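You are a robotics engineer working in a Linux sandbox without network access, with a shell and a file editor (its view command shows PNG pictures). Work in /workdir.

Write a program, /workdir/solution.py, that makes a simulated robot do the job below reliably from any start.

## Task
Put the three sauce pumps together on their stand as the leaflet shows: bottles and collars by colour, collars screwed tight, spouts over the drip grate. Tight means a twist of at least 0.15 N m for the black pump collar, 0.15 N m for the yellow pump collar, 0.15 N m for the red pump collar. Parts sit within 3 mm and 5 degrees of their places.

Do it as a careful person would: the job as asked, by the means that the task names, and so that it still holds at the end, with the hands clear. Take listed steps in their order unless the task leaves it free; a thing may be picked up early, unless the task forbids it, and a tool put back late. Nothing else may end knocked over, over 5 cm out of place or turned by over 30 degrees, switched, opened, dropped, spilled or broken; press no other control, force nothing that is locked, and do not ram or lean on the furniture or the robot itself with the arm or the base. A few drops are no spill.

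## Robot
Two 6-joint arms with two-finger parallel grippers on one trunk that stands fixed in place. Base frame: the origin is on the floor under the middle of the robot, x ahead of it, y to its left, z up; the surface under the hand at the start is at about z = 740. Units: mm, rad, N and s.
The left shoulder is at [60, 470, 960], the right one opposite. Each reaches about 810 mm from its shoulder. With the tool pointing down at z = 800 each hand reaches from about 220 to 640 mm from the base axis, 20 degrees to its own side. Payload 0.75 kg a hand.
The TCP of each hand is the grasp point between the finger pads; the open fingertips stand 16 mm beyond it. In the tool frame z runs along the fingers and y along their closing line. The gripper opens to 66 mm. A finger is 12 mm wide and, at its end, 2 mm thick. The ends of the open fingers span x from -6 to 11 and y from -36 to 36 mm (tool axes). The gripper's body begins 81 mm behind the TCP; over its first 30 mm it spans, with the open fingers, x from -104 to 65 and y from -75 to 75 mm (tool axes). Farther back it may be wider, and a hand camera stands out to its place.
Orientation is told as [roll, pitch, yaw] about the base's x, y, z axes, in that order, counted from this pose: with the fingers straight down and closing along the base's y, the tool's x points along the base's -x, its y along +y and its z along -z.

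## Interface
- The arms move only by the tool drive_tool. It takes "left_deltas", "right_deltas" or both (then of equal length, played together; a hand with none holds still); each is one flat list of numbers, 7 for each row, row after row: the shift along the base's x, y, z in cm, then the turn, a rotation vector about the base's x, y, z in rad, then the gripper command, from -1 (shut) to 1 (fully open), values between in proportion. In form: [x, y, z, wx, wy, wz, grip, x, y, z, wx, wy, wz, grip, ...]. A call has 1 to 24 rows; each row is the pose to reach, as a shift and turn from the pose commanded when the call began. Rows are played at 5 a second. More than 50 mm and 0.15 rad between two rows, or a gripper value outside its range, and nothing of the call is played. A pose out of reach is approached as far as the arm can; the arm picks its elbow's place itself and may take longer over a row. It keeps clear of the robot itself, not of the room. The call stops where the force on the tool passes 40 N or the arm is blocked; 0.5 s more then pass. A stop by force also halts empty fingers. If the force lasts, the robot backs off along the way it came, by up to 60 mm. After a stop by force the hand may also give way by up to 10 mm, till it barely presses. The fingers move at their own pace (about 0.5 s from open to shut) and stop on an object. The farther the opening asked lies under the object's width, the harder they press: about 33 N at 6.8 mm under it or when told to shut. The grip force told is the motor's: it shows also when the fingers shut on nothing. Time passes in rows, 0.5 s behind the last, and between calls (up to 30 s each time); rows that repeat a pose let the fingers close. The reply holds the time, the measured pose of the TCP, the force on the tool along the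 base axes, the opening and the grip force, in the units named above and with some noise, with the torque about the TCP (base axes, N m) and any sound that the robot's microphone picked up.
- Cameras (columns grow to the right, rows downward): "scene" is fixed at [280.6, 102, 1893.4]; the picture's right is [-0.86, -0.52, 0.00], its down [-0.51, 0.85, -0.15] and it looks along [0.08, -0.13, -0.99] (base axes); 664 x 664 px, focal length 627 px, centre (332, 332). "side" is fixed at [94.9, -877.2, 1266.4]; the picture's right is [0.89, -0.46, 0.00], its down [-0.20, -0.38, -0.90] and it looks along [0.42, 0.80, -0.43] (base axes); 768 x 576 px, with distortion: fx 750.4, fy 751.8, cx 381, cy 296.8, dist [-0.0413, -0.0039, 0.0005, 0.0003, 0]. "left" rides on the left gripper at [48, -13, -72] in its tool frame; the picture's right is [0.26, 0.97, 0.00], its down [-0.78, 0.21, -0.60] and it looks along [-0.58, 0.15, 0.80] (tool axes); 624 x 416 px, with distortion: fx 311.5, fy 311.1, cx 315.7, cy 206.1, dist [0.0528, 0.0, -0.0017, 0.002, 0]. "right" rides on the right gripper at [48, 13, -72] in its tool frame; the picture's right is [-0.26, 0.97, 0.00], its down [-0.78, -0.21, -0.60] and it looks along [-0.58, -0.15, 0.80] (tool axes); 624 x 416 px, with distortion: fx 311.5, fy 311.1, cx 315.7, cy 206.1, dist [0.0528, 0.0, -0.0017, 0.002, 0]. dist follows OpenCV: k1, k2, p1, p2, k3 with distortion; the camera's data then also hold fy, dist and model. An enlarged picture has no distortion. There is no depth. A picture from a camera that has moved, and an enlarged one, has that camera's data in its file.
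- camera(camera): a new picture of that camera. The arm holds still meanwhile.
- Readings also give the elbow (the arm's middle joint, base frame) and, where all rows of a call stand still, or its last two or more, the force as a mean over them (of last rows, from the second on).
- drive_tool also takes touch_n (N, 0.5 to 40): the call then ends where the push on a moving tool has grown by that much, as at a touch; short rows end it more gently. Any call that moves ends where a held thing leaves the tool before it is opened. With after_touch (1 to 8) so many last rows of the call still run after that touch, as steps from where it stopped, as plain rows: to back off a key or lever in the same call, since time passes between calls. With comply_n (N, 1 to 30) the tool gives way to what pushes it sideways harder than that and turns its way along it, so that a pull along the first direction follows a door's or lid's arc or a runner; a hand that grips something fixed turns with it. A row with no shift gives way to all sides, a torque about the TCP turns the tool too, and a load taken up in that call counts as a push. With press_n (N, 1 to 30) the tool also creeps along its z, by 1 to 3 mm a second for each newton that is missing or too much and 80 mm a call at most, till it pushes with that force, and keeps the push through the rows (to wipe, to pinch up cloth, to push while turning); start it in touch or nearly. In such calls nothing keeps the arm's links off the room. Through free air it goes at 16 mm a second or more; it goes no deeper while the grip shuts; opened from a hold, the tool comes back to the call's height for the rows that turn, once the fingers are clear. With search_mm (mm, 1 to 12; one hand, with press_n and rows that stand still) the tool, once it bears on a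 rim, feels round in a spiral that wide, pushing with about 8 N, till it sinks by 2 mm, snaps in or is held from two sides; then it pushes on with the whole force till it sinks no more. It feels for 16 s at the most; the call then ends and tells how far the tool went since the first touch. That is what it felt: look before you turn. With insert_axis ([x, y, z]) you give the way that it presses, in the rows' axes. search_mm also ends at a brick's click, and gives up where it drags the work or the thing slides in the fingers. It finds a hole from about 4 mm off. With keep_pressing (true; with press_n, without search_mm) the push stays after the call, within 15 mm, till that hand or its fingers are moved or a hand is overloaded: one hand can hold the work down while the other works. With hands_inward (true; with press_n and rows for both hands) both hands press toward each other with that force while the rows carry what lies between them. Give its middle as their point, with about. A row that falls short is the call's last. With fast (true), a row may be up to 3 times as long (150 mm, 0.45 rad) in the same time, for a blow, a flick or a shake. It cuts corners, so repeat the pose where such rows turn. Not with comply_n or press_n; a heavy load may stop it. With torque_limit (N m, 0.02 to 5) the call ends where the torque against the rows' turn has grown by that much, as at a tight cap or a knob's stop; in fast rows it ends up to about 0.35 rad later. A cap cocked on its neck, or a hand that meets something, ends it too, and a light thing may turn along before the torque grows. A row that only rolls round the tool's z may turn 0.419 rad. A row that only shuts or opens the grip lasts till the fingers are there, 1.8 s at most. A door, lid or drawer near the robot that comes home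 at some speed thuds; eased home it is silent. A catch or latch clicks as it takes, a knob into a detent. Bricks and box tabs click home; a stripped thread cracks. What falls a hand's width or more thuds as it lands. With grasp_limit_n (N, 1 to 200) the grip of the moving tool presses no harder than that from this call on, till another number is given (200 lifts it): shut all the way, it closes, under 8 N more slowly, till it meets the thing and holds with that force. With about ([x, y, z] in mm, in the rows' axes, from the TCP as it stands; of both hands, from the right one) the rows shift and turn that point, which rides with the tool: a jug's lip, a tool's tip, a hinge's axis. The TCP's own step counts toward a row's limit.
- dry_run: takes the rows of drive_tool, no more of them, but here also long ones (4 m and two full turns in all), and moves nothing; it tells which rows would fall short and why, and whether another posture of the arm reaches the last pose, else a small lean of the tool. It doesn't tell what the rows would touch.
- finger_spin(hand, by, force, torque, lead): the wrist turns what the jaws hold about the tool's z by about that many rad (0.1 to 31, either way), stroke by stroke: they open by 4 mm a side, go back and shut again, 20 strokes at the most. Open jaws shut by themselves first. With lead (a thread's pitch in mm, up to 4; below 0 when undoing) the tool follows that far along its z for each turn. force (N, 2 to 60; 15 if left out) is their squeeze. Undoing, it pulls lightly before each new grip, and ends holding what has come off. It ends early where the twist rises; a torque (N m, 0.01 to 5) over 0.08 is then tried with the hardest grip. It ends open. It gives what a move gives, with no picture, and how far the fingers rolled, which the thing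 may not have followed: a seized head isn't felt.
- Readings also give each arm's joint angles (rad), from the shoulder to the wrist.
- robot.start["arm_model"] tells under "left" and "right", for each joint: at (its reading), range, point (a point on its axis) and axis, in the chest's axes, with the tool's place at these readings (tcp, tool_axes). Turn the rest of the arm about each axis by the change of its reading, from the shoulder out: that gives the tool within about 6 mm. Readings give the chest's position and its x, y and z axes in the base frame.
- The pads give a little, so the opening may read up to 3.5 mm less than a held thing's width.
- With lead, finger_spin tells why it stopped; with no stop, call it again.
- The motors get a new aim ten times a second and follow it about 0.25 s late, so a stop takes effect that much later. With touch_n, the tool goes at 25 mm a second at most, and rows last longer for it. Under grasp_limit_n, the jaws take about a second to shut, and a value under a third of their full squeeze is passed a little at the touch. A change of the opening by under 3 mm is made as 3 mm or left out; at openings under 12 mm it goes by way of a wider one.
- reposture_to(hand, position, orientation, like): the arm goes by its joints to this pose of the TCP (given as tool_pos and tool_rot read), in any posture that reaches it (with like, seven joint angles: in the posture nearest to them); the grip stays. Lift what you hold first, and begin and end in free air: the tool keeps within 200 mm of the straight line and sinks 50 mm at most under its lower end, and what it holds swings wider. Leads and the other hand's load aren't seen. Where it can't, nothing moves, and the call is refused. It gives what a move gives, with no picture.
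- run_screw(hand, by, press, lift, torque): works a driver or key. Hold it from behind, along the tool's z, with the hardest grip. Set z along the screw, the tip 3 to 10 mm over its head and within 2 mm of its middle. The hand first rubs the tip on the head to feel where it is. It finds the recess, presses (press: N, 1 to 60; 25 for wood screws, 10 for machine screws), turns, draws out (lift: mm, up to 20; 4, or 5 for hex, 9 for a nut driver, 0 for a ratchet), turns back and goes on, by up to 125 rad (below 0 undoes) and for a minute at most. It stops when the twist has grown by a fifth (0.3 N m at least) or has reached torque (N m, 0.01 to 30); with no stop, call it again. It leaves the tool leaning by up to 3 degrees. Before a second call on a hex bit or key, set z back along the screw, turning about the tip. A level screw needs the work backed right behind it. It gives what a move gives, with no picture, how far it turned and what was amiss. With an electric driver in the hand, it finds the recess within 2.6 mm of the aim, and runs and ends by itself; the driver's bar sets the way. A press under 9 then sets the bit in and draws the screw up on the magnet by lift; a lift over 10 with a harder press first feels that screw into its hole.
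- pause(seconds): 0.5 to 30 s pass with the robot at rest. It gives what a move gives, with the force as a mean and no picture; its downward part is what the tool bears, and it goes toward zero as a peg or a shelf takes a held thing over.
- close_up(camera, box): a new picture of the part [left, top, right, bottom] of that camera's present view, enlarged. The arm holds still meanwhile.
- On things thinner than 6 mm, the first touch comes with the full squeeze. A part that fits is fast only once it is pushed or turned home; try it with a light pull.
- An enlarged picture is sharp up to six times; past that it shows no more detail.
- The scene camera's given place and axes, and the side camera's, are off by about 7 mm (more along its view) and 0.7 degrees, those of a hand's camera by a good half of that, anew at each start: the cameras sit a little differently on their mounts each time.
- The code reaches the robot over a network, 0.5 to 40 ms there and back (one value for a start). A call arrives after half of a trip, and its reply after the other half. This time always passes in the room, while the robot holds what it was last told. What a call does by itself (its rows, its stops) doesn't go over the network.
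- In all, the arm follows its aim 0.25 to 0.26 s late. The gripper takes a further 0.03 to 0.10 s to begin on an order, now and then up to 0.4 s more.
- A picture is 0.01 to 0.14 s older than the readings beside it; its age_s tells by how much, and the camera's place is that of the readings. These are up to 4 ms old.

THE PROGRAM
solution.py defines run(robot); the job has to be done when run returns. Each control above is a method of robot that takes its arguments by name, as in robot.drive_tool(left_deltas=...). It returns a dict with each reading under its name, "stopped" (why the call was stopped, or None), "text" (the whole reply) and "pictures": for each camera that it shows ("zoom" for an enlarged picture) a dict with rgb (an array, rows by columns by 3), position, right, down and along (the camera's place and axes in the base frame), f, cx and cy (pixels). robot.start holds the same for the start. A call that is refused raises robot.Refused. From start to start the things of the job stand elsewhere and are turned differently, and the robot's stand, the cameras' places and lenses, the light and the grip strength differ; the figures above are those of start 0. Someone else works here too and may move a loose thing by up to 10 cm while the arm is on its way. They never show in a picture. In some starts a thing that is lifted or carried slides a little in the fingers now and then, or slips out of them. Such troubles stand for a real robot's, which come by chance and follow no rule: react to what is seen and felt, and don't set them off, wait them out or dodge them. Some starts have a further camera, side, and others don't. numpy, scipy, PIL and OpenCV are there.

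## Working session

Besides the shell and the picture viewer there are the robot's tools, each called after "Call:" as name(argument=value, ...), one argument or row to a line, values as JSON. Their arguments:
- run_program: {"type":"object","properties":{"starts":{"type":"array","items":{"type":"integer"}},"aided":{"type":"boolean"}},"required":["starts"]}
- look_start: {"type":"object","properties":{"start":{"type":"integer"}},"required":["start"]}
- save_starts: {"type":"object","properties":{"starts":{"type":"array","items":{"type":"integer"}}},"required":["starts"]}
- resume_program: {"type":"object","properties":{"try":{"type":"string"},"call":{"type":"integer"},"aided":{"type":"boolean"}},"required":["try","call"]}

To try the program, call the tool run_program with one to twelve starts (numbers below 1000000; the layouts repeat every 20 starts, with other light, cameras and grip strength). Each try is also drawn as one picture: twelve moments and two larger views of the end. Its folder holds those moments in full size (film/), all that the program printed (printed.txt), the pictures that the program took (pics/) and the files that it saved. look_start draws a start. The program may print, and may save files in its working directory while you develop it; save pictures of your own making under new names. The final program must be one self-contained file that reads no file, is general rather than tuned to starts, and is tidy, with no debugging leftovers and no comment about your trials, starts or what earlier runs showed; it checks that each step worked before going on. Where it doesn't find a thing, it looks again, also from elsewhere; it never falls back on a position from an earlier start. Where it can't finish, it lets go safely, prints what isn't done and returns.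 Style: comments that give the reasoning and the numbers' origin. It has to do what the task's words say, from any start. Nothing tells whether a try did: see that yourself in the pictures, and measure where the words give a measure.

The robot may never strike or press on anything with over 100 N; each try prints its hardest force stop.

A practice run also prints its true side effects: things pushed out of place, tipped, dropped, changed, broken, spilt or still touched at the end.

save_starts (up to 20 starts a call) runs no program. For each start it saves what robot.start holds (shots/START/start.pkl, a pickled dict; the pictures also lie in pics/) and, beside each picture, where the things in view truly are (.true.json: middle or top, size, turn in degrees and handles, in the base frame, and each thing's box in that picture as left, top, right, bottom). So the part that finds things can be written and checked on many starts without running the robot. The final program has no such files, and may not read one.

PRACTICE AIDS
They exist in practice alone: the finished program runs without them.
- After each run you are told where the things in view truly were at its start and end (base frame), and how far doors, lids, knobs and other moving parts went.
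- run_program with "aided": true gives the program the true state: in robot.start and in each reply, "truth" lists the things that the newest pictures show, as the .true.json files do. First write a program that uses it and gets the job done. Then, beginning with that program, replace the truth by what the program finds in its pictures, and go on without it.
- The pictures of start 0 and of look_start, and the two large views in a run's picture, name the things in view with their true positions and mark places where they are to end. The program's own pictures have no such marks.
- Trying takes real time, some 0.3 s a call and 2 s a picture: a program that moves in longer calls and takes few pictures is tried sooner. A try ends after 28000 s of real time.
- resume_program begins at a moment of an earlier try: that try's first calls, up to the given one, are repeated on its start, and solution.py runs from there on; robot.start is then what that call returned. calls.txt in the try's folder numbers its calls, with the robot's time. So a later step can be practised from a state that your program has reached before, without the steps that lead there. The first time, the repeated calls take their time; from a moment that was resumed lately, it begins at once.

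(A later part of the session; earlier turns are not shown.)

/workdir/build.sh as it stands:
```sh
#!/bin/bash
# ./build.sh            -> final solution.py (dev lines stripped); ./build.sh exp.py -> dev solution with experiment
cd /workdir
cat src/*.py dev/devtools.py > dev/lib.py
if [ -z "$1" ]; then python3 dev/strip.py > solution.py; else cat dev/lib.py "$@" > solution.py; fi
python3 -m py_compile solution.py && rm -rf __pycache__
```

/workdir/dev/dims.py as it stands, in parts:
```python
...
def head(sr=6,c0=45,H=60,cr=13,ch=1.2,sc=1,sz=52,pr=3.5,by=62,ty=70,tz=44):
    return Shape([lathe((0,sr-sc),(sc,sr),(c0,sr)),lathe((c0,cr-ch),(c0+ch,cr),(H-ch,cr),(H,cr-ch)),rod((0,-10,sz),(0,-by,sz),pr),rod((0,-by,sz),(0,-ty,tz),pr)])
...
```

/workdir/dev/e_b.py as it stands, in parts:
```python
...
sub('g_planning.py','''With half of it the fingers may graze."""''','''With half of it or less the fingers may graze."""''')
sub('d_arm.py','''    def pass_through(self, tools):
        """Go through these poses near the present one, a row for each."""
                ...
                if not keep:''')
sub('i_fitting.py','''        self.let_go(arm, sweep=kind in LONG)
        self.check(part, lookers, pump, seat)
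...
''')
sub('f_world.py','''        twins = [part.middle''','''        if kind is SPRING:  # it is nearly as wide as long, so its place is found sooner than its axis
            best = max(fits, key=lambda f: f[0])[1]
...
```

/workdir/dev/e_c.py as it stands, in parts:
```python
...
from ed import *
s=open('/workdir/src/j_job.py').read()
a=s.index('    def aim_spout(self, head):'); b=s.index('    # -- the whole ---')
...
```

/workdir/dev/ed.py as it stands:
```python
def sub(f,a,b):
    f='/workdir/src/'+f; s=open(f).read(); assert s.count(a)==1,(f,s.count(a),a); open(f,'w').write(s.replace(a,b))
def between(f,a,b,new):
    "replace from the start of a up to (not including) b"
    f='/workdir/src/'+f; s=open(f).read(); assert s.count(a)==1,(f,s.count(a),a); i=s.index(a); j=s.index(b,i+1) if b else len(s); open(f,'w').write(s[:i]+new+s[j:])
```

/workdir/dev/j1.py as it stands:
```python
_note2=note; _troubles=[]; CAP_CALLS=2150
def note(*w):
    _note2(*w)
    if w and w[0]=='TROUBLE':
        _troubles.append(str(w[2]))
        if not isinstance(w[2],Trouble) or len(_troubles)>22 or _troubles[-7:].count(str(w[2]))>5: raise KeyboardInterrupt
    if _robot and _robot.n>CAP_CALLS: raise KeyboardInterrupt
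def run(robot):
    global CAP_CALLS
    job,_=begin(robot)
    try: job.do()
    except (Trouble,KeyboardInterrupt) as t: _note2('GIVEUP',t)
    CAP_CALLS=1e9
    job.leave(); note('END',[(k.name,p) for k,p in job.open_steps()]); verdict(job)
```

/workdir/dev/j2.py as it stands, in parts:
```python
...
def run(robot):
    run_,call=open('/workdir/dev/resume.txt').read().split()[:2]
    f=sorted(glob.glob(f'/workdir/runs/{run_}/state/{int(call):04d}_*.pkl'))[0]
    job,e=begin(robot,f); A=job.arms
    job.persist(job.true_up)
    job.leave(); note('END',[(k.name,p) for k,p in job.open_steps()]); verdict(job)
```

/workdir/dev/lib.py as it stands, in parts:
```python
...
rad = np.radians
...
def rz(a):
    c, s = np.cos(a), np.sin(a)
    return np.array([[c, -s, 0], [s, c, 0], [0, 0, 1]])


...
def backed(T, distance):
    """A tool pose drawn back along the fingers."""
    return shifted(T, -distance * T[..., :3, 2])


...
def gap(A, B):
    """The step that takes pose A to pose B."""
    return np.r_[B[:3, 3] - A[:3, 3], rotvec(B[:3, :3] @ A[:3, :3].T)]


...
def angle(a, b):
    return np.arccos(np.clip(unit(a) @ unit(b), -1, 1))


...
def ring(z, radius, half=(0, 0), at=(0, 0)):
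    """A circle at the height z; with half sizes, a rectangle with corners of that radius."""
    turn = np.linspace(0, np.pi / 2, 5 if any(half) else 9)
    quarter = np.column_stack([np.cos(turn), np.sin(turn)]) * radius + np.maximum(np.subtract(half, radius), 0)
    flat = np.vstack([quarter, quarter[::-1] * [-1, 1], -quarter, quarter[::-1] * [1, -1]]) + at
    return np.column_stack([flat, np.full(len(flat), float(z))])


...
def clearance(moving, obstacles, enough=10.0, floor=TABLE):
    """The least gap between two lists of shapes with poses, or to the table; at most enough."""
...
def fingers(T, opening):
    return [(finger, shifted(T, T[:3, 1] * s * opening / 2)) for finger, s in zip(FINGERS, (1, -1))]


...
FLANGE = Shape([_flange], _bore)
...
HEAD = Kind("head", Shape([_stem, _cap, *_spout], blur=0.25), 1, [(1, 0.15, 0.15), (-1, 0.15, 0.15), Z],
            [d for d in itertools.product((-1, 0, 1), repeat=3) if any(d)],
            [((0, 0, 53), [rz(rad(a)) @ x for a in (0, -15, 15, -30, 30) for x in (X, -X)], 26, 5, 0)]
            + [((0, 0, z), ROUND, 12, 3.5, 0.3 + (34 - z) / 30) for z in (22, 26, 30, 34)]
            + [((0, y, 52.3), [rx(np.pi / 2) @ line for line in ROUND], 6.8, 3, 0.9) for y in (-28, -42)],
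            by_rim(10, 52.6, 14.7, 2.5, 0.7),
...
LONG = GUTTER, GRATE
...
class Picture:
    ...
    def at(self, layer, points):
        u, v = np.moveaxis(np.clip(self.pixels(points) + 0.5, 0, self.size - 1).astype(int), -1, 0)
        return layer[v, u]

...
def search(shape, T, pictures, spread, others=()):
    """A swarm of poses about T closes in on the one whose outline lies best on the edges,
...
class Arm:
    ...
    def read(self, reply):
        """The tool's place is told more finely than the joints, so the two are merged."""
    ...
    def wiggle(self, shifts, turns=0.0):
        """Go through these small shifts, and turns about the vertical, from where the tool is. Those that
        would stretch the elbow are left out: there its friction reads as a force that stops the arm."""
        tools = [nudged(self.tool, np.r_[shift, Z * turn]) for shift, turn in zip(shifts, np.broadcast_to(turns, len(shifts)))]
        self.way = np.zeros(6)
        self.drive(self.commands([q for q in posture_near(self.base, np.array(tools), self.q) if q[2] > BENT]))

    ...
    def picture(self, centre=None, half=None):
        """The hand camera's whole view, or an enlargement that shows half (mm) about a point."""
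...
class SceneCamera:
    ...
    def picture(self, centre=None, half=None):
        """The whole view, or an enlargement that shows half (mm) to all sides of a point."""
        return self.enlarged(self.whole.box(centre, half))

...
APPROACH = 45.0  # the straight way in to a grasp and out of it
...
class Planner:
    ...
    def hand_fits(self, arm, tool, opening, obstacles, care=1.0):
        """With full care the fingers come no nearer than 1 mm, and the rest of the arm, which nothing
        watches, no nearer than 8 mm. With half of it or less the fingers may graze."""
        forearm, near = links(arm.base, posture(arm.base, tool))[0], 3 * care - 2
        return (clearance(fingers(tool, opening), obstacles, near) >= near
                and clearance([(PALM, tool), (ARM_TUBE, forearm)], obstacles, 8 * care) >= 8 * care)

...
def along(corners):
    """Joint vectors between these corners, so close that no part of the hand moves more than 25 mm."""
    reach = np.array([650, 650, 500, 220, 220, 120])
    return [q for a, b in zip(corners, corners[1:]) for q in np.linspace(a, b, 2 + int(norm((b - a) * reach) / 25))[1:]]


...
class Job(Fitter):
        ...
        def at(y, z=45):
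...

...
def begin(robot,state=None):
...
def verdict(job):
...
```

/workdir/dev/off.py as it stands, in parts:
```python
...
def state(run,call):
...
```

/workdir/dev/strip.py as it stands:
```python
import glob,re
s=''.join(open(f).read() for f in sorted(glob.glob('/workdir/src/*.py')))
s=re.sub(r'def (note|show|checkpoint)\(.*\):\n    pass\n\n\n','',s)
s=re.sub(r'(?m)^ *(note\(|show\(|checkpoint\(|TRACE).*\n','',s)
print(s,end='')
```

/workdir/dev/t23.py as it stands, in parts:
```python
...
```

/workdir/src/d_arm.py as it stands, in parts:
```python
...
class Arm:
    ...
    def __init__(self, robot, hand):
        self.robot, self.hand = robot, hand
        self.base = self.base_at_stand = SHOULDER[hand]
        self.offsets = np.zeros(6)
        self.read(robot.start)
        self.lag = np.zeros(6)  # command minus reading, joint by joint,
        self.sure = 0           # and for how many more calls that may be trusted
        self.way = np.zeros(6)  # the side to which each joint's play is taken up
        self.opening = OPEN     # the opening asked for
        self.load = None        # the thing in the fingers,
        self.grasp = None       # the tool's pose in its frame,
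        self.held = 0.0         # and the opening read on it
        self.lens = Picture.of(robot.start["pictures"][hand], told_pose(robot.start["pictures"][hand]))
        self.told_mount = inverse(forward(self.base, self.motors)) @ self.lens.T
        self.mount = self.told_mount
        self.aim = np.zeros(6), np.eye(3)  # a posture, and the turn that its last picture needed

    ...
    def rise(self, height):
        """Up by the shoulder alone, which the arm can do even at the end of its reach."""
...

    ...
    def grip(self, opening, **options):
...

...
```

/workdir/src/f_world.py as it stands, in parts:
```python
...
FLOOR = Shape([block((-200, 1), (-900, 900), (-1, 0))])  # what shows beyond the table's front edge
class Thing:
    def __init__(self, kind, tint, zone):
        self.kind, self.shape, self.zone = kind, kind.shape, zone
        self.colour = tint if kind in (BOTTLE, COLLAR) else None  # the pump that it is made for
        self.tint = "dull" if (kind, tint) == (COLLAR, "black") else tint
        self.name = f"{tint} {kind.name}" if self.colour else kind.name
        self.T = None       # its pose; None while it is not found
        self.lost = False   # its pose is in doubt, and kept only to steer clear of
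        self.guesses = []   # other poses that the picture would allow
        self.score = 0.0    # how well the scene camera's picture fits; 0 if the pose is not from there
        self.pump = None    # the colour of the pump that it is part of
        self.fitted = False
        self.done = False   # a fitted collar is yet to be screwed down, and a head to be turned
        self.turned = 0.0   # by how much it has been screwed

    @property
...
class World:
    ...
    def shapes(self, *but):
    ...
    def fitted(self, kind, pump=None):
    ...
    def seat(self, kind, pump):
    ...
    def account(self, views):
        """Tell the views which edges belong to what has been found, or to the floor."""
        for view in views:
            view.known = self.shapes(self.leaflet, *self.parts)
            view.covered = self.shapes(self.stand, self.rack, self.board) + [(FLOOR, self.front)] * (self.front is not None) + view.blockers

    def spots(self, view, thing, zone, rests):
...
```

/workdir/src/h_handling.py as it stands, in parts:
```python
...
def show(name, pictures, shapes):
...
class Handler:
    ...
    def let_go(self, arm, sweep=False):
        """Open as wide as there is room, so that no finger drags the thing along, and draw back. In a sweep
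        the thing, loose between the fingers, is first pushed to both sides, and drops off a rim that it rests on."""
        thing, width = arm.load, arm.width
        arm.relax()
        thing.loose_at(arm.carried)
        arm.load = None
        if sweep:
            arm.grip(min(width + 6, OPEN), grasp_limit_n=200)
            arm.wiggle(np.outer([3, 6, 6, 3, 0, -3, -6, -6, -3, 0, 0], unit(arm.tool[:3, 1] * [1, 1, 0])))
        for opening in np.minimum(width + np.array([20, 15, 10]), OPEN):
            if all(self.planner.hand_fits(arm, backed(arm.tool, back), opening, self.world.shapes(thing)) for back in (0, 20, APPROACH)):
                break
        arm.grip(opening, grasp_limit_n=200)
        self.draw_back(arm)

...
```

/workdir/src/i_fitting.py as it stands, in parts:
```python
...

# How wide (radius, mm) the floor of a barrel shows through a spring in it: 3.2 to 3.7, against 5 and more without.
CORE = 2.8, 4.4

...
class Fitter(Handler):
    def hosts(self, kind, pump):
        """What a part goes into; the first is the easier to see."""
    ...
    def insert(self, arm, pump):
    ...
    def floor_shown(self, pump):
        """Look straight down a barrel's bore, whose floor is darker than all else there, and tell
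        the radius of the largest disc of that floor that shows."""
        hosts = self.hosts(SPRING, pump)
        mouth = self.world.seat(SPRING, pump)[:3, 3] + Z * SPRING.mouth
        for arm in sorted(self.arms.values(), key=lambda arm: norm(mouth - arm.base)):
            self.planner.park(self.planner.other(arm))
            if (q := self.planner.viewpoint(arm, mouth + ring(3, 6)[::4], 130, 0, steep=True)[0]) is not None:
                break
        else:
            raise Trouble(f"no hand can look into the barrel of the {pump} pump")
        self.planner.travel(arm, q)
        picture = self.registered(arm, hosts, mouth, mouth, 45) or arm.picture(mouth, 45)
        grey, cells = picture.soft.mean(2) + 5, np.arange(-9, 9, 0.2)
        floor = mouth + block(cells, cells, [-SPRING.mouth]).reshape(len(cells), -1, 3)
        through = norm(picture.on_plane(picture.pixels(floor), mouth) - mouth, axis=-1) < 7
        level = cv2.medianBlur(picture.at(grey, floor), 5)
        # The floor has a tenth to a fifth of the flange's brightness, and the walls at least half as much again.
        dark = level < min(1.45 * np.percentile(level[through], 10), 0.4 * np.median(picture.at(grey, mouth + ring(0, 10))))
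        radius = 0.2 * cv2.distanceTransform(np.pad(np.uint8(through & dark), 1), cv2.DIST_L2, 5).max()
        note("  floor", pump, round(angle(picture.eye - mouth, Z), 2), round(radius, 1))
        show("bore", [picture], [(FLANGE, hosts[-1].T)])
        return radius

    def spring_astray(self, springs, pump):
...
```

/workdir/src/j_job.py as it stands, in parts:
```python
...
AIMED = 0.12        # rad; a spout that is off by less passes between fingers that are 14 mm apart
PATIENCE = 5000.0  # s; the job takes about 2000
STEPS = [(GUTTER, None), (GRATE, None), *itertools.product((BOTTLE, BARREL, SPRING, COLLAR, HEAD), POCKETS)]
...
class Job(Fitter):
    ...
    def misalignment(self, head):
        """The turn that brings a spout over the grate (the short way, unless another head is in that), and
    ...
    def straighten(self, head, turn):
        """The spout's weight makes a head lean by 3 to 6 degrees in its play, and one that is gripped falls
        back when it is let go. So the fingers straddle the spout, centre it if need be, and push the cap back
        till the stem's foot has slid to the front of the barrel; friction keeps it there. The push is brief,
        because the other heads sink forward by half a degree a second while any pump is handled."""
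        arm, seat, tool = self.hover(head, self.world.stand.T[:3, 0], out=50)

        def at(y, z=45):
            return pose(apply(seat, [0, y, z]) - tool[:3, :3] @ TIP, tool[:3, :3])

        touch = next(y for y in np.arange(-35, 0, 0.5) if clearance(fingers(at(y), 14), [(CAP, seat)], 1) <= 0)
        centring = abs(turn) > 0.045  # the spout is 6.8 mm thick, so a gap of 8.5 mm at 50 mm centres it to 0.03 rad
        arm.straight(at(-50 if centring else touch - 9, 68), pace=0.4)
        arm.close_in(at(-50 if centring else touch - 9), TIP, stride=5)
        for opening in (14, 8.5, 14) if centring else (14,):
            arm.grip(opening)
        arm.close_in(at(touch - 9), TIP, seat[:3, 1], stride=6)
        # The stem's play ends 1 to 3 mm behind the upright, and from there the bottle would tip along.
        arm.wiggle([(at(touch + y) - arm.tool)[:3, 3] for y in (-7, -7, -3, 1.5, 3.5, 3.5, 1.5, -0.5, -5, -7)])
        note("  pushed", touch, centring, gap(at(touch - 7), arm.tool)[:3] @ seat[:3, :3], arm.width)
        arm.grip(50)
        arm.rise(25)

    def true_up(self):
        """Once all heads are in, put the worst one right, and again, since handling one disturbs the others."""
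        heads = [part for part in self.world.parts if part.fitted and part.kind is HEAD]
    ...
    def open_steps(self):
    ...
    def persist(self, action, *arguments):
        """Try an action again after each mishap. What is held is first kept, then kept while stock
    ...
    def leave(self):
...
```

View /workdir/pics/a.png

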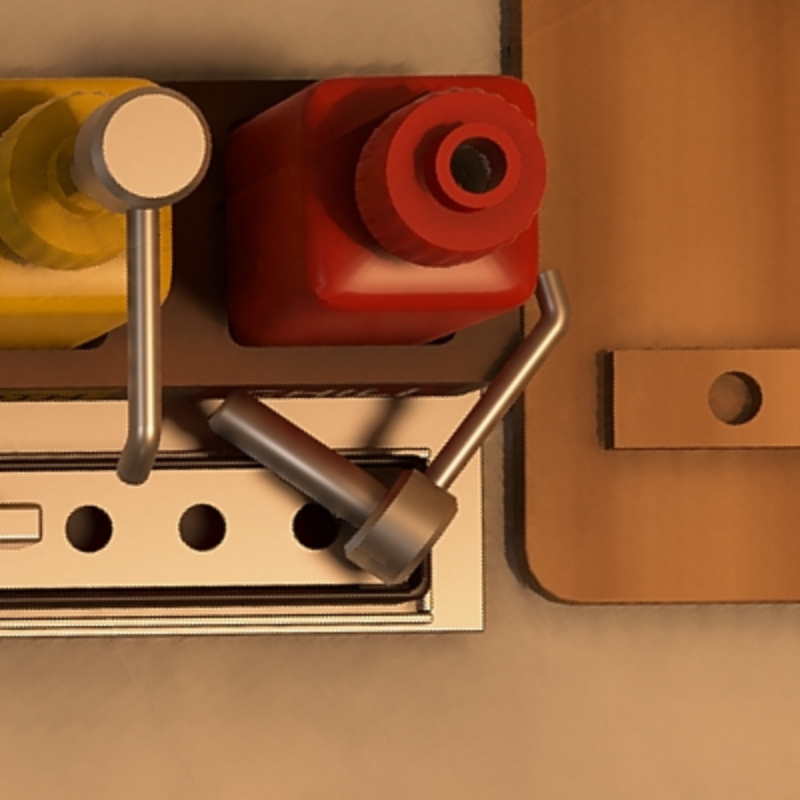

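```bash
cd /workdir; cat > /tmp/e1.py <<'E'
import sys; sys.path.insert(0,'/workdir/dev')
from ed import *
sub('f_world.py','''        """Tell the views which edges belong to what has been found, or to the floor."""
        for view in views:
            view.known = self.shapes(self.leaflet, *self.parts)
            view.covered = self.shapes(self.stand, self.rack, self.board) + [(FLOOR, self.front)] * (self.front is not None) + view.blockers
''','''        """Tell the views which edges belong to what has been found, or to the floor. Where
        something may lie on a thing, only that thing's own edges are left out."""
        supports = [self.stand, self.rack, self.board, *[part for part in self.parts if part.fitted and part.kind in LONG]]
        for view in views:
            view.known = [(thing.shape, thing.T) for thing in supports if thing.T is not None]
            view.covered = self.shapes(*supports) + [(FLOOR, self.front)] * (self.front is not None) + view.blockers
''')
sub('h_handling.py','''            if all(self.planner.hand_fits(arm, backed(arm.tool, back), opening, self.world.shapes(thing)) for back in (0, 20, APPROACH)):
''','''            if all(clearance(fingers(backed(arm.tool, back), opening), self.world.shapes(thing), 1) >= 1 for back in (0, 20, APPROACH)):
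''')
sub('i_fitting.py','''        the radius of the largest disc of that floor that shows."""''','''        the radius of the largest disc of that floor that shows; 0 if a spring lies across the flange."""''')
sub('i_fitting.py','''        level = cv2.medianBlur(picture.at(grey, floor), 5)
''','''        level = cv2.medianBlur(picture.at(grey, floor), 5)
        flange = picture.at(grey, mouth + np.array([rz(a) @ X * 10 for a in np.arange(0, 2 * np.pi, 0.05)]))
''')
sub('i_fitting.py','''0.4 * np.median(picture.at(grey, mouth + ring(0, 10))))
''','''0.4 * np.median(flange))
''')
sub('i_fitting.py','''        note("  floor", pump, round(angle(picture.eye - mouth, Z), 2), round(radius, 1))
        show("bore", [picture], [(FLANGE, hosts[-1].T)])
        return radius
''','''        # Round the flange, shadows and a finger's edge make the brightness jump by under 9 percent, coils by 13 and more.
        jumps = np.percentile(np.abs(np.diff(np.log(flange), 2)), 94)
        note("  floor", pump, round(jumps, 3), round(angle(picture.eye - mouth, Z), 2), round(radius, 1))
        show("bore", [picture], [(FLANGE, hosts[-1].T)])
        return radius * (jumps < 0.11)
''')
sub('i_fitting.py','''3.2 to 3.7, against 5 and more without.
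CORE = 2.8, 4.4''','''3.1 to 3.8, against 5.4 and more without.
CORE = 2.8, 4.4''')
E
python /tmp/e1.py; ./build.sh dev/j1.py; cd dev; python t23.py; cat t10.py | head -60; cat j2.py resume.txt; grep -n "pushed\|spout" ../runs/063_start166/log.txt | cut -c1-130 | tail -80
```

```text
13
7.171572685241699 [ 363.74 -134.12  771.87] 0.41484911101283184 [-0.59 -0.79  0.15]
from off import *
lib.note=lambda *a:print(*a); lib.show=lambda *a:None
run='053_start108'
job,_=state(run,1604)
(P,),shapes,world=unshow(f'/workdir/runs/{run}/show/1604_spout.pkl')
job.scene.picture=lambda *a:P
def drive(self,c,opening=None,**o):
    self.rows(c); self.motors=c[-1]-self.lag; self.opening=self.opening if opening is None else opening; self.width=self.opening or getattr(self,'want',25)
    self.reply={self.hand+'_wrist_force':[0,0,0],self.hand+'_torque':[0,0,next(TW)],'stopped':None,'t':0}
TW=itertools.repeat(0.05)
Arm.drive=drive; Arm.make_sure=lambda s:None
def together(m):
    for a,c in m.items(): a.motors=c[-1]-a.offsets
lib.follow_together=together
job.pictures_of=lambda *a:[]; job.locate=lambda part,*a:(part.T,0.5)
h=job.world.fitted(HEAD,'yellow')
try: job.aim_spout(h)
except Trouble as t: print(t)
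job.true_up(); print(job.open_steps())
for a in job.arms.values(): a.want=37
c=job.world.fitted(COLLAR,'yellow'); c.turned=0
TW=itertools.chain([.05]*45,[.22]*40,itertools.repeat(.35))
job.screw(c); print(c.done,c.turned)
import glob
def run(robot):
    run_,call=open('/workdir/dev/resume.txt').read().split()[:2]
    f=sorted(glob.glob(f'/workdir/runs/{run_}/state/{int(call):04d}_*.pkl'))[0]
    job,e=begin(robot,f); A=job.arms
    job.persist(job.true_up)
    job.leave(); note('END',[(k.name,p) for k,p in job.open_steps()]); verdict(job)
058_start150 1379
827:[1276 t1882 c241]   pushed -20.5 False [-0.84  0.39 -1.91] 14.4
828:[1281 t1891 c242] check head spout black 0.55 0.9 5.9
829:[1282 t1891 c243] check head spout red 0.59 -2.2 4.8
830:[1283 t1891 c243] check head spout yellow 0.57 -1.0 5.2
835:[1294 t1909 c244]   pushed -20.5 False [-0.81  0.08 -0.97] 14.4
836:[1299 t1918 c244] check head spout black 0.58 0.5 6.0
837:[1300 t1918 c245] check head spout red 0.61 -2.2 4.8
838:[1301 t1918 c245] check head spout yellow 0.58 -0.9 5.2
844:[1313 t1936 c246]   pushed -20.5 False [-1.17  0.62 -0.56] 14.4
845:[1318 t1946 c246] check head spout black 0.55 0.8 5.8
846:[1319 t1946 c247] check head spout red 0.6 -2.2 4.8
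847:[1320 t1946 c247] check head spout yellow 0.57 -0.9 5.2
852:[1332 t1963 c247]   pushed -20.5 False [-0.65  0.86 -0.75] 14.4
853:[1337 t1973 c248] check head spout black 0.56 0.8 5.8
854:[1338 t1973 c249] check head spout red 0.6 -2.2 4.8
855:[1339 t1973 c249] check head spout yellow 0.58 -0.9 5.2
861:[1351 t1990 c249]   pushed -20.5 False [ 0.27  0.58 -0.75] 14.4
862:[1356 t2000 c250] check head spout black 0.58 -0.1 6.0
863:[1357 t2000 c250] check head spout red 0.6 -2.2 4.8
864:[1358 t2000 c251] check head spout yellow 0.58 -0.9 5.2
865:[1359 t2000 c251] check head spout black 0.58 -0.1 6.0
867:[1360 t2000 c252] check head spout yellow 0.57 -0.9 5.2
869:[1361 t2000 c252] check head spout red 0.59 -2.2 4.8
871:[1362 t2000 c253] check head spout black 0.58 -0.2 6.0
872:[1363 t2000 c253] check head spout red 0.58 -2.2 4.8
873:[1364 t2000 c254] check head spout yellow 0.57 -0.9 5.2
878:[1375 t2020 c254]   pushed -20.5 False [-1.25 -0.44 -1.42] 14.4
879:[1380 t2030 c255] check head spout black 0.59 -0.4 6.0
880:[1381 t2030 c255] check head spout red 0.61 -2.2 4.7
881:[1382 t2030 c256] check head spout yellow 0.56 -0.9 5.2
886:[1393 t2046 c256]   pushed -20.5 False [-1.53  0.85 -0.47] 14.4
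887:[1398 t2056 c257] check head spout black 0.58 -1.4 6.1
888:[1399 t2056 c257] check head spout red 0.6 -2.2 4.7
889:[1400 t2056 c258] check head spout yellow 0.56 -0.9 5.2
895:[1412 t2074 c258]   pushed -20.5 False [ 0.23  1.72 -2.04] 14.4
896:[1417 t2083 c259] check head spout black 0.56 -1.5 6.2
897:[1418 t2083 c259] check head spout red 0.59 -2.2 4.8
898:[1419 t2083 c260] check head spout yellow 0.58 -0.9 5.2
903:[1430 t2100 c260]   pushed -20.5 False [-0.15  0.54 -1.  ] 14.4
904:[1435 t2110 c261] check head spout black 0.57 -0.4 6.1
905:[1436 t2110 c261] check head spout red 0.59 -2.2 4.8
906:[1437 t2110 c262] check head spout yellow 0.58 -0.9 5.3
911:[1448 t2128 c262]   pushed -20.5 False [ 0.38  0.57 -1.09] 14.4
912:[1453 t2137 c263] check head spout black 0.58 -0.8 6.0
913:[1454 t2137 c263] check head spout red 0.61 -2.2 4.7
914:[1455 t2137 c264] check head spout yellow 0.58 -0.9 5.3
920:[1467 t2155 c264]   pushed -20.5 False [-0.57  0.01  0.25] 14.4
921:[1472 t2165 c265] check head spout black 0.59 -0.9 6.1
922:[1473 t2165 c265] check head spout red 0.61 -2.2 4.8
923:[1474 t2165 c266] check head spout yellow 0.57 -0.9 5.2
924:[1475 t2165 c267] check head spout black 0.57 -0.9 6.1
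926:[1476 t2165 c267] check head spout yellow 0.57 -0.9 5.2
928:[1477 t2165 c268] check head spout red 0.61 -2.2 4.8
930:[1478 t2165 c268] check head spout black 0.57 -0.9 6.1
931:[1479 t2165 c269] check head spout red 0.59 -2.2 4.8
932:[1480 t2165 c270] check head spout yellow 0.57 -0.9 5.2
937:[1491 t2186 c270]   pushed -20.5 False [-0.97  0.35 -1.64] 14.4
938:[1496 t2196 c271] check head spout black 0.57 -1.1 5.6
939:[1497 t2196 c271] check head spout red 0.6 -2.2 4.7
940:[1498 t2196 c272] check head spout yellow 0.58 -0.9 5.3
945:[1509 t2213 c272]   pushed -20.5 False [-1.88  0.34 -1.49] 14.4
946:[1514 t2222 c273] check head spout black 0.56 0.4 6.0
947:[1515 t2222 c274] check head spout red 0.58 -2.2 4.7
948:[1516 t2222 c274] check head spout yellow 0.58 -0.9 5.3
954:[1527 t2240 c274]   pushed -20.5 False [-0.32  0.44 -0.66] 14.4
955:[1532 t2249 c275] check head spout black 0.6 -0.5 6.0
956:[1533 t2249 c276] check head spout red 0.59 -2.2 4.7
957:[1534 t2249 c276] check head spout yellow 0.6 -0.9 5.2
962:[1546 t2267 c277]   pushed -20.5 False [-0.79  0.33 -1.67] 14.4
963:[1551 t2277 c277] check head spout black 0.58 -1.2 6.1
964:[1552 t2277 c278] check head spout red 0.58 -2.2 4.8
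965:[1553 t2277 c278] check head spout yellow 0.57 -0.9 5.3
970:[1564 t2294 c279]   pushed -20.5 False [-0.8  -0.33 -0.7 ] 14.4
971:[1569 t2304 c279] check head spout black 0.59 -1.4 6.1
972:[1570 t2304 c280] check head spout red 0.59 -2.2 4.8
973:[1571 t2304 c280] check head spout yellow 0.59 -0.9 5.3
979:[1582 t2321 c281]   pushed -20.5 False [-0.7  -0.62 -0.39] 14.4
980:[1587 t2331 c282] check head spout black 0.58 -1.8 6.2
981:[1588 t2331 c282] check head spout red 0.59 -2.2 4.8
982:[1589 t2331 c283] check head spout yellow 0.58 -0.9 5.3
```

```bash
cd /workdir; cat > /tmp/e2.py <<'E'
import sys; sys.path.insert(0,'/workdir/dev')
from ed import *
sub('f_world.py','''        self.turned = 0.0   # by how much it has been screwed
''','''        self.turned = 0.0   # by how much it has been screwed,
        self.pushes = 0     # and how often pushed upright
''')
sub('j_job.py','''        # The stem's play ends 1 to 3 mm behind the upright, and from there the bottle would tip along.
        arm.wiggle([(at(touch + y) - arm.tool)[:3, 3] for y in (-7, -7, -3, 1.5, 3.5, 3.5, 1.5, -0.5, -5, -7)])
        note("  pushed", touch, centring, gap(at(touch - 7), arm.tool)[:3] @ seat[:3, :3], arm.width)
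''','''        # The stem's play ends 1 to 3 mm behind the upright, and from there the bottle tips along in its pocket. The hand's
        # place is unsure by some mm, so a push that must be repeated goes deeper. It is eased off, lest the bottle snap back.
        depth, head.pushes = PUSHES[head.pushes % len(PUSHES)], head.pushes + 1
        arm.wiggle([(at(touch + y) - arm.tool)[:3, 3] for y in (-7, -7, -3, 1.5, depth, *np.arange(depth, -2, -2), -5, -7)])
        note("  pushed", depth, touch, centring, gap(at(touch - 7), arm.tool)[:3] @ seat[:3, :3], arm.width)
''')
sub('j_job.py','''PATIENCE = 5000.0''','''PUSHES = 4.5, 6, 7.5, 9  # mm behind the upright
PATIENCE = 5000.0''')
E
python /tmp/e2.py; ls runs/063_start166/state | tail -6; sed -n 812,828p runs/063_start166/log.txt | cut -c1-150
cat > dev/j3.py <<'E'
import glob
def run(robot):
    global PUSHES
    run_,call=open('/workdir/dev/resume.txt').read().split()[:2]
    f=sorted(glob.glob(f'/workdir/runs/{run_}/state/{int(call):04d}_*.pkl'))[0]
    job,e=begin(robot,f); A=job.arms
    for p in job.world.parts: p.pushes=0
    h=job.world.fitted(HEAD,'black')
    job.misalignment(h)
    for k in range(4):
        job.straighten(h,0.0); job.misalignment(h)
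    h.pushes=0
    job.persist(job.true_up)
    job.leave(); note('END',[(k.name,p) for k,p in job.open_steps()]); verdict(job)
E
./build.sh dev/j3.py; sed -i 's/^h=job.world.fitted(HEAD,.yellow.)/for p in job.world.parts: p.pushes=0\n&/' dev/t10.py; cd dev; python t10.py | tail -8
```

```text
1359_head-black.pkl
1360_head-yellow.pkl
1361_head-red.pkl
1475_head-black.pkl
1476_head-yellow.pkl
1477_head-red.pkl
[1245 t1836 c238] check head spout red 0.6 -2.2 4.7
[1246 t1836 c239] check head spout yellow 0.57 -1.0 5.2
[1247 t1839 c239]   resync left [-1.4 -0.3 -0.4] [ 11.83 -21.08   0.57  -2.4    4.78   5.66]
[1250 t1846 c239]   register left black bottle 0.68 [ 2.83  0.81 -0.26] [-0.46  0.11 -0.44]
[1250 t1846 c239]   register left black collar 0.52 [0.08 0.36 0.01] [ 0. -0. -0.]
[1250 t1846 c239]   locate head [0.73 0.73] [ 0.36  1.67  1.24  4.62  0.46 -1.17]
[1250 t1846 c239]   cap 0.73 [1.24] 0.0
[1258 t1855 c239]   pushed -20.5 False [-1.69  0.32 -1.5 ] 14.4
[1263 t1864 c240] check head spout black 0.59 0.5 5.8
[1264 t1864 c241] check head spout red 0.58 -2.2 4.8
[1265 t1864 c241] check head spout yellow 0.57 -1.0 5.2
[1268 t1873 c241]   register left black bottle 0.67 [-0.19 -0.38  0.15] [-0.02  0.01 -0.01]
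[1268 t1873 c241]   register left black collar 0.54 [0.   0.33 0.01] [ 0. -0. -0.]
[1268 t1873 c241]   locate head [0.75 0.75] [ 0.25  1.59  1.31  4.5   0.39 -1.16]
[1268 t1873 c241]   cap 0.75 [1.31] 0.0
[1276 t1882 c241]   pushed -20.5 False [-0.84  0.39 -1.91] 14.4
[1281 t1891 c242] check head spout black 0.55 0.9 5.9
   turn True -1.1 0.22 [0.01] 37 False
   turn True -1.0 0.22 [0.01] 37 False
check collar 0.5 [ 0.  0. -0.  0. -0.  0.]
   turn False -1.3 0.22 [0.01] 37 False
   turn True -1.2 0.22 [0.01] 37 False
   turn True -1.1 0.35 [0.01] 37 False
check collar 0.5 [ 0.  0. -0.  0. -0.  0.]
True 20.300544151070564
```

```bash
cd /workdir; ls runs/063_start166/state | tail -18 | tr '\n' ' '; grep -n "CHECKPOINT\|check head" runs/063_start166/log.txt | sed -n '/1025/,/1246/p' | cut -c1-100; sed -n '/^def begin/,/^def /p' dev/lib.py | head -40; sed -n 1242,1247p runs/063_start166/calls.txt
```

```text
0899_above.pkl 0920_in.pkl 0982_collar-red.pkl 1002_above.pkl 1025_in.pkl 1049_head-black.pkl 1068_above.pkl 1095_in.pkl 1118_head-yellow.pkl 1179_above.pkl 1216_in.pkl 1243_head-red.pkl 1359_head-black.pkl 1360_head-yellow.pkl 1361_head-red.pkl 1475_head-black.pkl 1476_head-yellow.pkl 1477_head-red.pkl 678:[1025 t1478 c191] CHECKPOINT in 1025
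684:[1030 t1481 c192] check head 0.71 [ 1.37  2.41  1.89  6.12 -0.05 -3.35]
686:[1033 t1489 c193] check head spout black 0.59 22.2 5.4
691:[1049 t1514 c194] check head spout black 0.57 1.6 5.5
692:[1049 t1514 c194] CHECKPOINT head-black 1049
699:[1057 t1535 c200] recheck head 0.38 [ 0.04 -0.6   0.36 -0.04 -0.11 -0.38]
706:[1068 t1550 c200] CHECKPOINT above 1068
735:[1095 t1574 c202] CHECKPOINT in 1095
741:[1100 t1578 c202] check head 0.74 [-0.98 -1.01  1.02 -1.08  6.2  -1.15]
743:[1103 t1589 c203] check head spout yellow 0.67 -56.3 5.8
748:[1118 t1613 c204] check head spout yellow 0.61 -2.4 4.1
749:[1118 t1613 c204] CHECKPOINT head-yellow 1118
756:[1126 t1642 c220] recheck head 0.5 [-0.23  1.17  0.75  0.26  0.69 -0.02]
767:[1169 t1708 c233] recheck head 0.58 [-0.68 -0.82  0.72  0.34 -0.09 -0.24]
774:[1179 t1721 c233] CHECKPOINT above 1179
796:[1216 t1786 c235] CHECKPOINT in 1216
802:[1224 t1803 c236] check head 0.68 [-0.18  0.17 -2.2   0.9   1.59 -1.06]
804:[1227 t1811 c236] check head spout red 0.54 -78.6 2.4
809:[1243 t1836 c237] check head spout red 0.6 -2.2 4.8
810:[1243 t1836 c237] CHECKPOINT head-red 1243
811:[1244 t1836 c238] check head spout black 0.55 1.1 6.0
812:[1245 t1836 c238] check head spout red 0.6 -2.2 4.7
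813:[1246 t1836 c239] check head spout yellow 0.57 -1.0 5.2
def begin(robot,state=None):
    global _robot
    _robot=robot=Rec(robot)
    if state:
        robot.n=int(os.path.basename(state)[:4]); job,extra=restore(robot,state)
    else: job,extra=Job(robot),{}
    robot.job=job
    return job,extra

_note=note
def verdict(job):
1242 1836.2 s drive_tool
1243 1836.2 s close_up
1244 1836.8 s close_up
1245 1837.4 s close_up
1246 1838.0 s close_up
1247 1839.3 s reposture_to
```

```bash
cd /workdir; echo "063_start166 1243" > dev/resume.txt; ./build.sh dev/j3.py; python -c "import ast;ast.parse(open('solution.py').read())"; cd dev; python -c "
from off import *
job,e=state('063_start166',1243); print([p.name for p in job.world.parts if p.kind is HEAD and p.fitted], lib.PUSHES)"
```

```text
['head', 'head', 'head'] (4.5, 6, 7.5, 9)
```

Call:
resume_program(
  try="063_start166",
  call=1243,
  aided=true,
)

```text
start 166: the program ran to its end; ended at 2115 s after 187 calls; force stops 0; side effects: none; picture: runs/064_start166/film.png
truly, at the start (base frame, mm): sauce stand middle [476.0, -9.0, 757.0], turned 18.0 degrees; black sauce bottle middle [564.0, 300.0, 799.0], turned -93.0 degrees; pump barrel middle [643.0, -316.0, 755.0], turned 35.0 degrees; pump spring middle [461.0, -158.0, 751.0], turned 125.0 degrees; pump head middle [338.0, -424.0, 753.0], turned -8.0 degrees; yellow sauce bottle middle [613.0, 208.0, 799.0], turned -128.0 degrees; pump barrel middle [607.0, -237.0, 757.0], turned 16.0 degrees; pump spring middle [292.0, -281.0, 751.0], turned -80.0 degrees; pump head middle [455.0, -310.0, 777.0], turned -90.0 degrees; red sauce bottle middle [653.0, 334.0, 795.0], turned -114.0 degrees; pump barrel middle [571.0, -336.0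, 782.0], turned 68.0 degrees; pump spring middle [409.0, -351.0, 759.0], turned -50.0 degrees; pump head middle [455.0, -395.0, 777.0], turned -90.0 degrees; drip gutter middle [409.0, 309.0, 756.0], turned -93.0 degrees; drip grate middle [342.0, 313.0, 758.0], turned -93.0 degrees; black pump collar middle [496.0, 202.0, 760.0], turned 85.0 degrees
truly, at the end (base frame, mm): sauce stand middle [397.0, 49.0, 757.0], turned 18.0 degrees; black sauce bottle middle [307.0, 51.0, 797.0], turned -162.0 degrees; pump barrel middle [469.0, 103.0, 804.0], turned -164.0 degrees; pump spring middle [387.0, 77.0, 829.0], turned 104.0 degrees; pump head middle [479.0, 74.0, 868.0], turned 20.0 degrees; yellow sauce bottle middle [389.0, 77.0, 797.0], turned -163.0 degrees; pump barrel middle [388.0, 77.0, 804.0], turned -134.0 degrees; pump spring middle [468.0, 103.0, 829.0], turned 41.0 degrees; pump head middle [398.0, 47.0, 868.0], turned 17.0 degrees; red sauce bottle middle [469.0, 103.0, 797.0], turned -162.0 degrees; pump barrel middle [307.0, 51.0, 804.0], turned -11.0 degrees; pump spring middle [307.0, 52.0, 829.0], turned -70.0 degrees; pump head middle [315.0, 21.0, 868.0], turned 14.0 degrees; drip gutter middle [409.0, 8.0, 754.0], turned -162.0 degrees; drip grate middle [408.0, 9.0, 767.0], turned -162.0 degrees; black pump collar middle [307.0, 51.0, 849.0], turned -14.0 degrees
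```

```bash
cd /workdir; grep -h "pushed\|spout\|END\|TROUBLE" runs/064*/log.txt | cut -c1-130
```

```text
[1244 t1836 c2] check head spout black 0.55 1.1 6.0 TRUE [([85.7, -1.6, 128.0], 2.0, 5), ([0.3, -2.2, 127.0], 0.0, 5), ([-86.6, -1
[1256 t1854 c3]   pushed 4.5 -20.5 False [-1.38  1.1  -2.3 ] 14.4
[1261 t1863 c3] check head spout black 0.56 1.1 5.6 TRUE [([85.7, -1.6, 128.0], 2.0, 5), ([0.6, -1.3, 127.0], 0.0, 5), ([-86.6, -1
[1272 t1879 c4]   pushed 6 -20.5 False [-0.06  0.46 -1.23] 14.4
[1277 t1889 c4] check head spout black 0.59 1.9 3.9 TRUE [([85.7, -1.6, 128.0], 2.0, 5), ([0.3, -2.2, 127.0], 0.0, 5), ([-86.3, -0
[1287 t1905 c5]   pushed 7.5 -20.5 False [-0.76  0.46 -1.49] 14.4
[1292 t1914 c6] check head spout black 0.58 1.7 3.0 TRUE [([85.7, -1.6, 128.0], 2.0, 5), ([0.3, -2.2, 127.0], 0.0, 5), ([-86.3, -0
[1304 t1932 c6]   pushed 9 -20.5 False [-0.19  1.05 -1.76] 14.4
[1309 t1942 c7] check head spout black 0.59 2.4 0.9 TRUE [([85.7, -1.6, 128.0], 2.0, 5), ([0.3, -2.2, 127.0], 0.0, 5), ([-86.3, -0
[1310 t1942 c7] check head spout black 0.59 2.4 0.9 TRUE [([85.7, -1.6, 128.0], 2.0, 5), ([0.3, -2.2, 127.0], 0.0, 5), ([-86.3, -0
[1311 t1942 c8] check head spout red 0.58 -2.2 4.8 TRUE [([85.7, -1.6, 128.0], 2.0, 5), ([0.3, -2.2, 127.0], 0.0, 5), ([-86.3, -0.
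[1312 t1942 c8] check head spout yellow 0.58 -0.9 5.2 TRUE [([85.7, -1.6, 128.0], 2.0, 5), ([0.3, -2.2, 127.0], 0.0, 5), ([-86.3, 
[1323 t1960 c9]   pushed 4.5 -22.5 False [-0.24 -0.13 -1.59] 14.4
[1328 t1969 c10] check head spout black 0.6 2.3 1.1 TRUE [([85.7, -1.6, 128.0], 2.0, 5), ([0.3, -2.2, 128.0], 0.0, 5), ([-86.3, -0
[1329 t1969 c10] check head spout red 0.58 -2.2 4.8 TRUE [([85.7, -1.6, 128.0], 2.0, 5), ([0.3, -2.2, 128.0], 0.0, 5), ([-86.3, -0
[1330 t1969 c11] check head spout yellow 0.58 -1.0 4.8 TRUE [([85.7, -1.6, 128.0], 2.0, 5), ([0.3, -2.2, 128.0], 0.0, 5), ([-86.3,
[1342 t1988 c11]   pushed 4.5 -25.5 False [-1.16  0.3  -0.95] 14.4
[1347 t1998 c12] check head spout black 0.61 2.4 1.2 TRUE [([85.7, -1.6, 128.0], 2.0, 5), ([0.3, -2.2, 128.0], 0.0, 5), ([-86.3, -
[1348 t1998 c13] check head spout red 0.61 -2.5 4.4 TRUE [([85.7, -1.6, 128.0], 2.0, 5), ([0.3, -2.2, 128.0], 0.0, 5), ([-86.3, -0
[1349 t1998 c13] check head spout yellow 0.6 -1.0 4.9 TRUE [([85.7, -1.6, 128.0], 2.0, 5), ([0.3, -2.2, 128.0], 0.0, 5), ([-86.3, 
[1361 t2017 c14]   pushed 6 -25.5 False [-0.24 -0.37 -0.89] 14.4
[1366 t2026 c14] check head spout black 0.62 2.4 1.4 TRUE [([85.7, -1.6, 128.0], 2.0, 5), ([0.3, -2.2, 128.0], 0.0, 5), ([-86.3, -
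[1367 t2026 c15] check head spout red 0.6 -2.6 4.5 TRUE [([85.7, -1.6, 128.0], 2.0, 5), ([0.3, -2.2, 128.0], 0.0, 5), ([-86.3, -0.
[1368 t2026 c15] check head spout yellow 0.6 -0.9 4.9 TRUE [([85.7, -1.6, 128.0], 2.0, 5), ([0.3, -2.2, 128.0], 0.0, 5), ([-86.3, 
[1383 t2047 c16]   pushed 7.5 -25.5 True [-0.9  0.4 -1.6] 13.8
[1388 t2057 c16] check head spout black 0.59 2.5 2.3 TRUE [([85.7, -1.6, 128.0], 1.0, 5), ([0.3, -2.2, 128.0], 0.0, 5), ([-86.3, -
[1389 t2057 c17] check head spout red 0.61 -2.0 4.5 TRUE [([85.7, -1.6, 128.0], 1.0, 5), ([0.3, -2.2, 128.0], 0.0, 5), ([-86.3, -0
[1390 t2057 c17] check head spout yellow 0.58 -0.7 5.0 TRUE [([85.7, -1.6, 128.0], 1.0, 5), ([0.3, -2.2, 128.0], 0.0, 5), ([-86.3,
[1402 t2075 c17]   pushed 6 -22.5 False [-0.61  0.64 -1.12] 13.8
[1407 t2084 c18] check head spout black 0.58 2.5 3.0 TRUE [([85.7, -1.6, 128.0], 1.0, 5), ([0.3, -2.2, 128.0], -1.0, 5), ([-86.3, 
[1408 t2084 c19] check head spout red 0.6 -1.9 4.6 TRUE [([85.7, -1.6, 128.0], 1.0, 5), ([0.3, -2.2, 128.0], -1.0, 5), ([-86.3, -0
[1409 t2084 c19] check head spout yellow 0.61 0.2 4.5 TRUE [([85.7, -1.6, 128.0], 1.0, 5), ([0.3, -2.2, 128.0], -1.0, 5), ([-86.3,
[1420 t2102 c19]   pushed 9 -25.5 False [-1.52  0.15 -2.1 ] 13.8
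[1425 t2112 c20] check head spout black 0.59 2.4 4.6 TRUE [([85.7, -1.6, 128.0], 2.0, 4), ([0.3, -2.2, 128.0], -1.0, 5), ([-86.6, 
[1426 t2112 c21] check head spout red 0.62 -2.1 3.4 TRUE [([85.7, -1.6, 128.0], 2.0, 4), ([0.3, -2.2, 128.0], -1.0, 5), ([-86.6, -
[1427 t2112 c21] check head spout yellow 0.59 0.3 5.0 TRUE [([85.7, -1.6, 128.0], 2.0, 4), ([0.3, -2.2, 128.0], -1.0, 5), ([-86.6,
[1429 t2115 c21] END [('head', 'black'), ('head', 'yellow')]
```

```bash
cd /workdir; python - <<'E'
import glob,re
for f in sorted(glob.glob('runs/063*/log.txt')):
    L=open(f).read().split('\n'); out=[]; last={}; cur=None; hand=None
    for l in L:
        m=re.search(r'register (\w+) (\w+) bottle',l)
        if m: hand,pump=m.groups()
        if ' pushed ' in l and 'False' in l or ' pushed ' in l and 'True' in l: cur=(hand,pump)
        m=re.search(r'check head spout (\w+) \S+ (\S+) (\S+)',l)
        if m:
            if cur and m[1]==cur[1]: out.append(f'{cur[0][0]}{cur[1][0]} {last.get(m[1])}>{m[3]}'); cur=None
            last[m[1]]=m[3]
    print(f[9:17],out[:9],last)
E
grep -h "spout" runs/064*/log.txt | tail -3 | cut -c1-260
```

```text
start160 [] {'black': '3.8', 'yellow': '2.4'}
start161 [] {'black': '2.1'}
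start163 [] {'black': '1.7', 'yellow': '4.4', 'red': '2.5'}
start164 ['lb 5.6>2.2', 'ly 5.0>0.6', 'lr 5.2>0.8'] {'black': '4.0', 'yellow': '1.5', 'red': '0.8'}
start165 ['rr 2.9>1.2'] {'black': '3.8', 'yellow': '3.4', 'red': '1.2'}
start166 ['lb 6.0>5.8', 'lb 5.8>5.9', 'lb 5.9>6.0', 'lb 6.0>5.8', 'lb 5.8>5.8', 'lb 5.8>6.0', 'lb 6.0>6.0', 'lb 6.0>6.1', 'lb 6.1>6.2'] {'black': '6.2', 'yellow': '5.3', 'red': '4.8'}
start168 ['ly 5.8>2.0', 'lb 3.5>1.0', 'rr 3.9>0.4'] {'black': '1.5', 'yellow': '4.3', 'red': '0.4'}
start170 [] {'black': '3.5', 'yellow': '2.8', 'red': '4.2'}
start172 ['lb 5.4>1.6', 'lr 5.7>5.5', 'lr 5.5>2.0'] {'black': '3.1', 'yellow': '3.7', 'red': '2.0'}
start173 ['ly 5.6>4.1'] {'black': '3.7', 'yellow': '4.1', 'red': '3.1'}
start175 ['ry 5.0>2.4'] {'black': '2.5', 'yellow': '2.4', 'red': '2.4'}
start179 ['ly 5.8>5.1', 'lb 3.8>3.4', 'ly 5.2>5.3', 'ly 5.3>4.4', 'lr 4.7>4.4', 'ly 4.7>4.5', 'lr 4.6>3.4', 'ly 4.6>2.7'] {'black': '3.6', 'yellow': '2.7', 'red': '3.7'}
[1425 t2112 c20] check head spout black 0.59 2.4 4.6 TRUE [([85.7, -1.6, 128.0], 2.0, 4), ([0.3, -2.2, 128.0], -1.0, 5), ([-86.6, -1.3, 128.0], -4.0, 5)]
[1426 t2112 c21] check head spout red 0.62 -2.1 3.4 TRUE [([85.7, -1.6, 128.0], 2.0, 4), ([0.3, -2.2, 128.0], -1.0, 5), ([-86.6, -1.3, 128.0], -4.0, 5)]
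[1427 t2112 c21] check head spout yellow 0.59 0.3 5.0 TRUE [([85.7, -1.6, 128.0], 2.0, 4), ([0.3, -2.2, 128.0], -1.0, 5), ([-86.6, -1.3, 128.0], -4.0, 5)]
```

```bash
cd /workdir; cat > /tmp/e3.py <<'E'
import sys; sys.path.insert(0,'/workdir/dev')
from ed import *
sub('f_world.py','''        self.turned = 0.0   # by how much it has been screwed,
        self.pushes = 0     # and how often pushed upright
''','''        self.turned = 0.0   # by how much it has been screwed
''')
sub('d_arm.py','''        self.held = 0.0         # and the opening read on it
''','''        self.held = 0.0         # and the opening read on it
        self.vain_pushes = 0    # how often it has failed to push a head upright
''')
sub('j_job.py','''        # The stem's play ends 1 to 3 mm behind the upright, and from there the bottle tips along in its pocket. The hand's
        # place is unsure by some mm, so a push that must be repeated goes deeper. It is eased off, lest the bottle snap back.
        depth, head.pushes = PUSHES[head.pushes % len(PUSHES)], head.pushes + 1
        arm.wiggle([(at(touch + y) - arm.tool)[:3, 3] for y in (-7, -7, -3, 1.5, depth, *np.arange(depth, -2, -2), -5, -7)])
''','''        # The stem's play ends 1 to 3 mm behind the upright, and from there the bottle tips along in its pocket.
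        depth = PUSHES[arm.vain_pushes % len(PUSHES)]
        arm.wiggle([(at(touch + y) - arm.tool)[:3, 3] for y in (-7, -7, *(depth - np.array([6.5, 2, 0, 0, 2, 4, 8.5])), -7)])
''')
sub('j_job.py','''        arm.grip(50)
        arm.rise(25)

    def true_up''','''        arm.grip(50)
        arm.rise(25)
        arm.vain_pushes += self.misalignment(head)[1] > rad(2.7)  # a push that takes leaves less than that

    def true_up''')
sub('j_job.py','''PUSHES = 4.5, 6, 7.5, 9  # mm behind the upright
PATIENCE = 5000.0  # s; the job takes about 2000
''','''PUSHES = 5, 8.5, 11  # mm behind a cap's upright, tried in turn: a soft arm's quick move falls short by up to 6
PATIENCE = 4000.0    # s; the job takes about 2000
''')
E
python /tmp/e3.py
cat > dev/j3.py <<'E'
import glob
def run(robot):
    run_,call=open('/workdir/dev/resume.txt').read().split()[:2]
    f=sorted(glob.glob(f'/workdir/runs/{run_}/state/{int(call):04d}_*.pkl'))[0]
    job,e=begin(robot,f); A=job.arms
    for a in A.values(): a.vain_pushes=0
    job.persist(job.true_up)
    job.leave(); note('END',[(k.name,p) for k,p in job.open_steps()]); verdict(job)
E
./build.sh dev/j3.py; sed -i 's/for p in job.world.parts: p.pushes=0/for a in job.arms.values(): a.vain_pushes=0/' dev/t10.py; cd dev; python t10.py | grep -c pushed;  python t10.py | tail -1; cd ..; for d in runs/063* runs/064*; do echo $d $(stat -c %y $d/state/0*prepare.pkl $d/log.txt $d/film.png 2>/dev/null | cut -c12-19) $(wc -l < $d/calls.txt); done
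```

```text
6
True 20.300544151070564
runs/063_start160 08:58:20 09:59:53 00:00:00 1594
runs/063_start161 08:59:37 10:17:51 00:00:00 2186
runs/063_start163 08:59:44 09:59:05 00:00:00 1730
runs/063_start164 09:00:25 09:56:51 00:00:00 1636
runs/063_start165 08:58:51 09:58:44 00:00:00 1713
runs/063_start166 08:58:11 09:53:36 00:00:00 1592
runs/063_start168 08:58:53 10:06:14 00:00:00 1938
runs/063_start170 08:59:39 09:47:31 00:00:00 1395
runs/063_start172 08:58:11 09:55:01 00:00:00 1562
runs/063_start173 08:58:49 09:59:05 00:00:00 1697
runs/063_start175 08:58:51 09:43:48 00:00:00 1296
runs/063_start179 08:58:16 09:57:28 00:00:00 1644
runs/064_start166 11:05:41 00:00:00 1430
```

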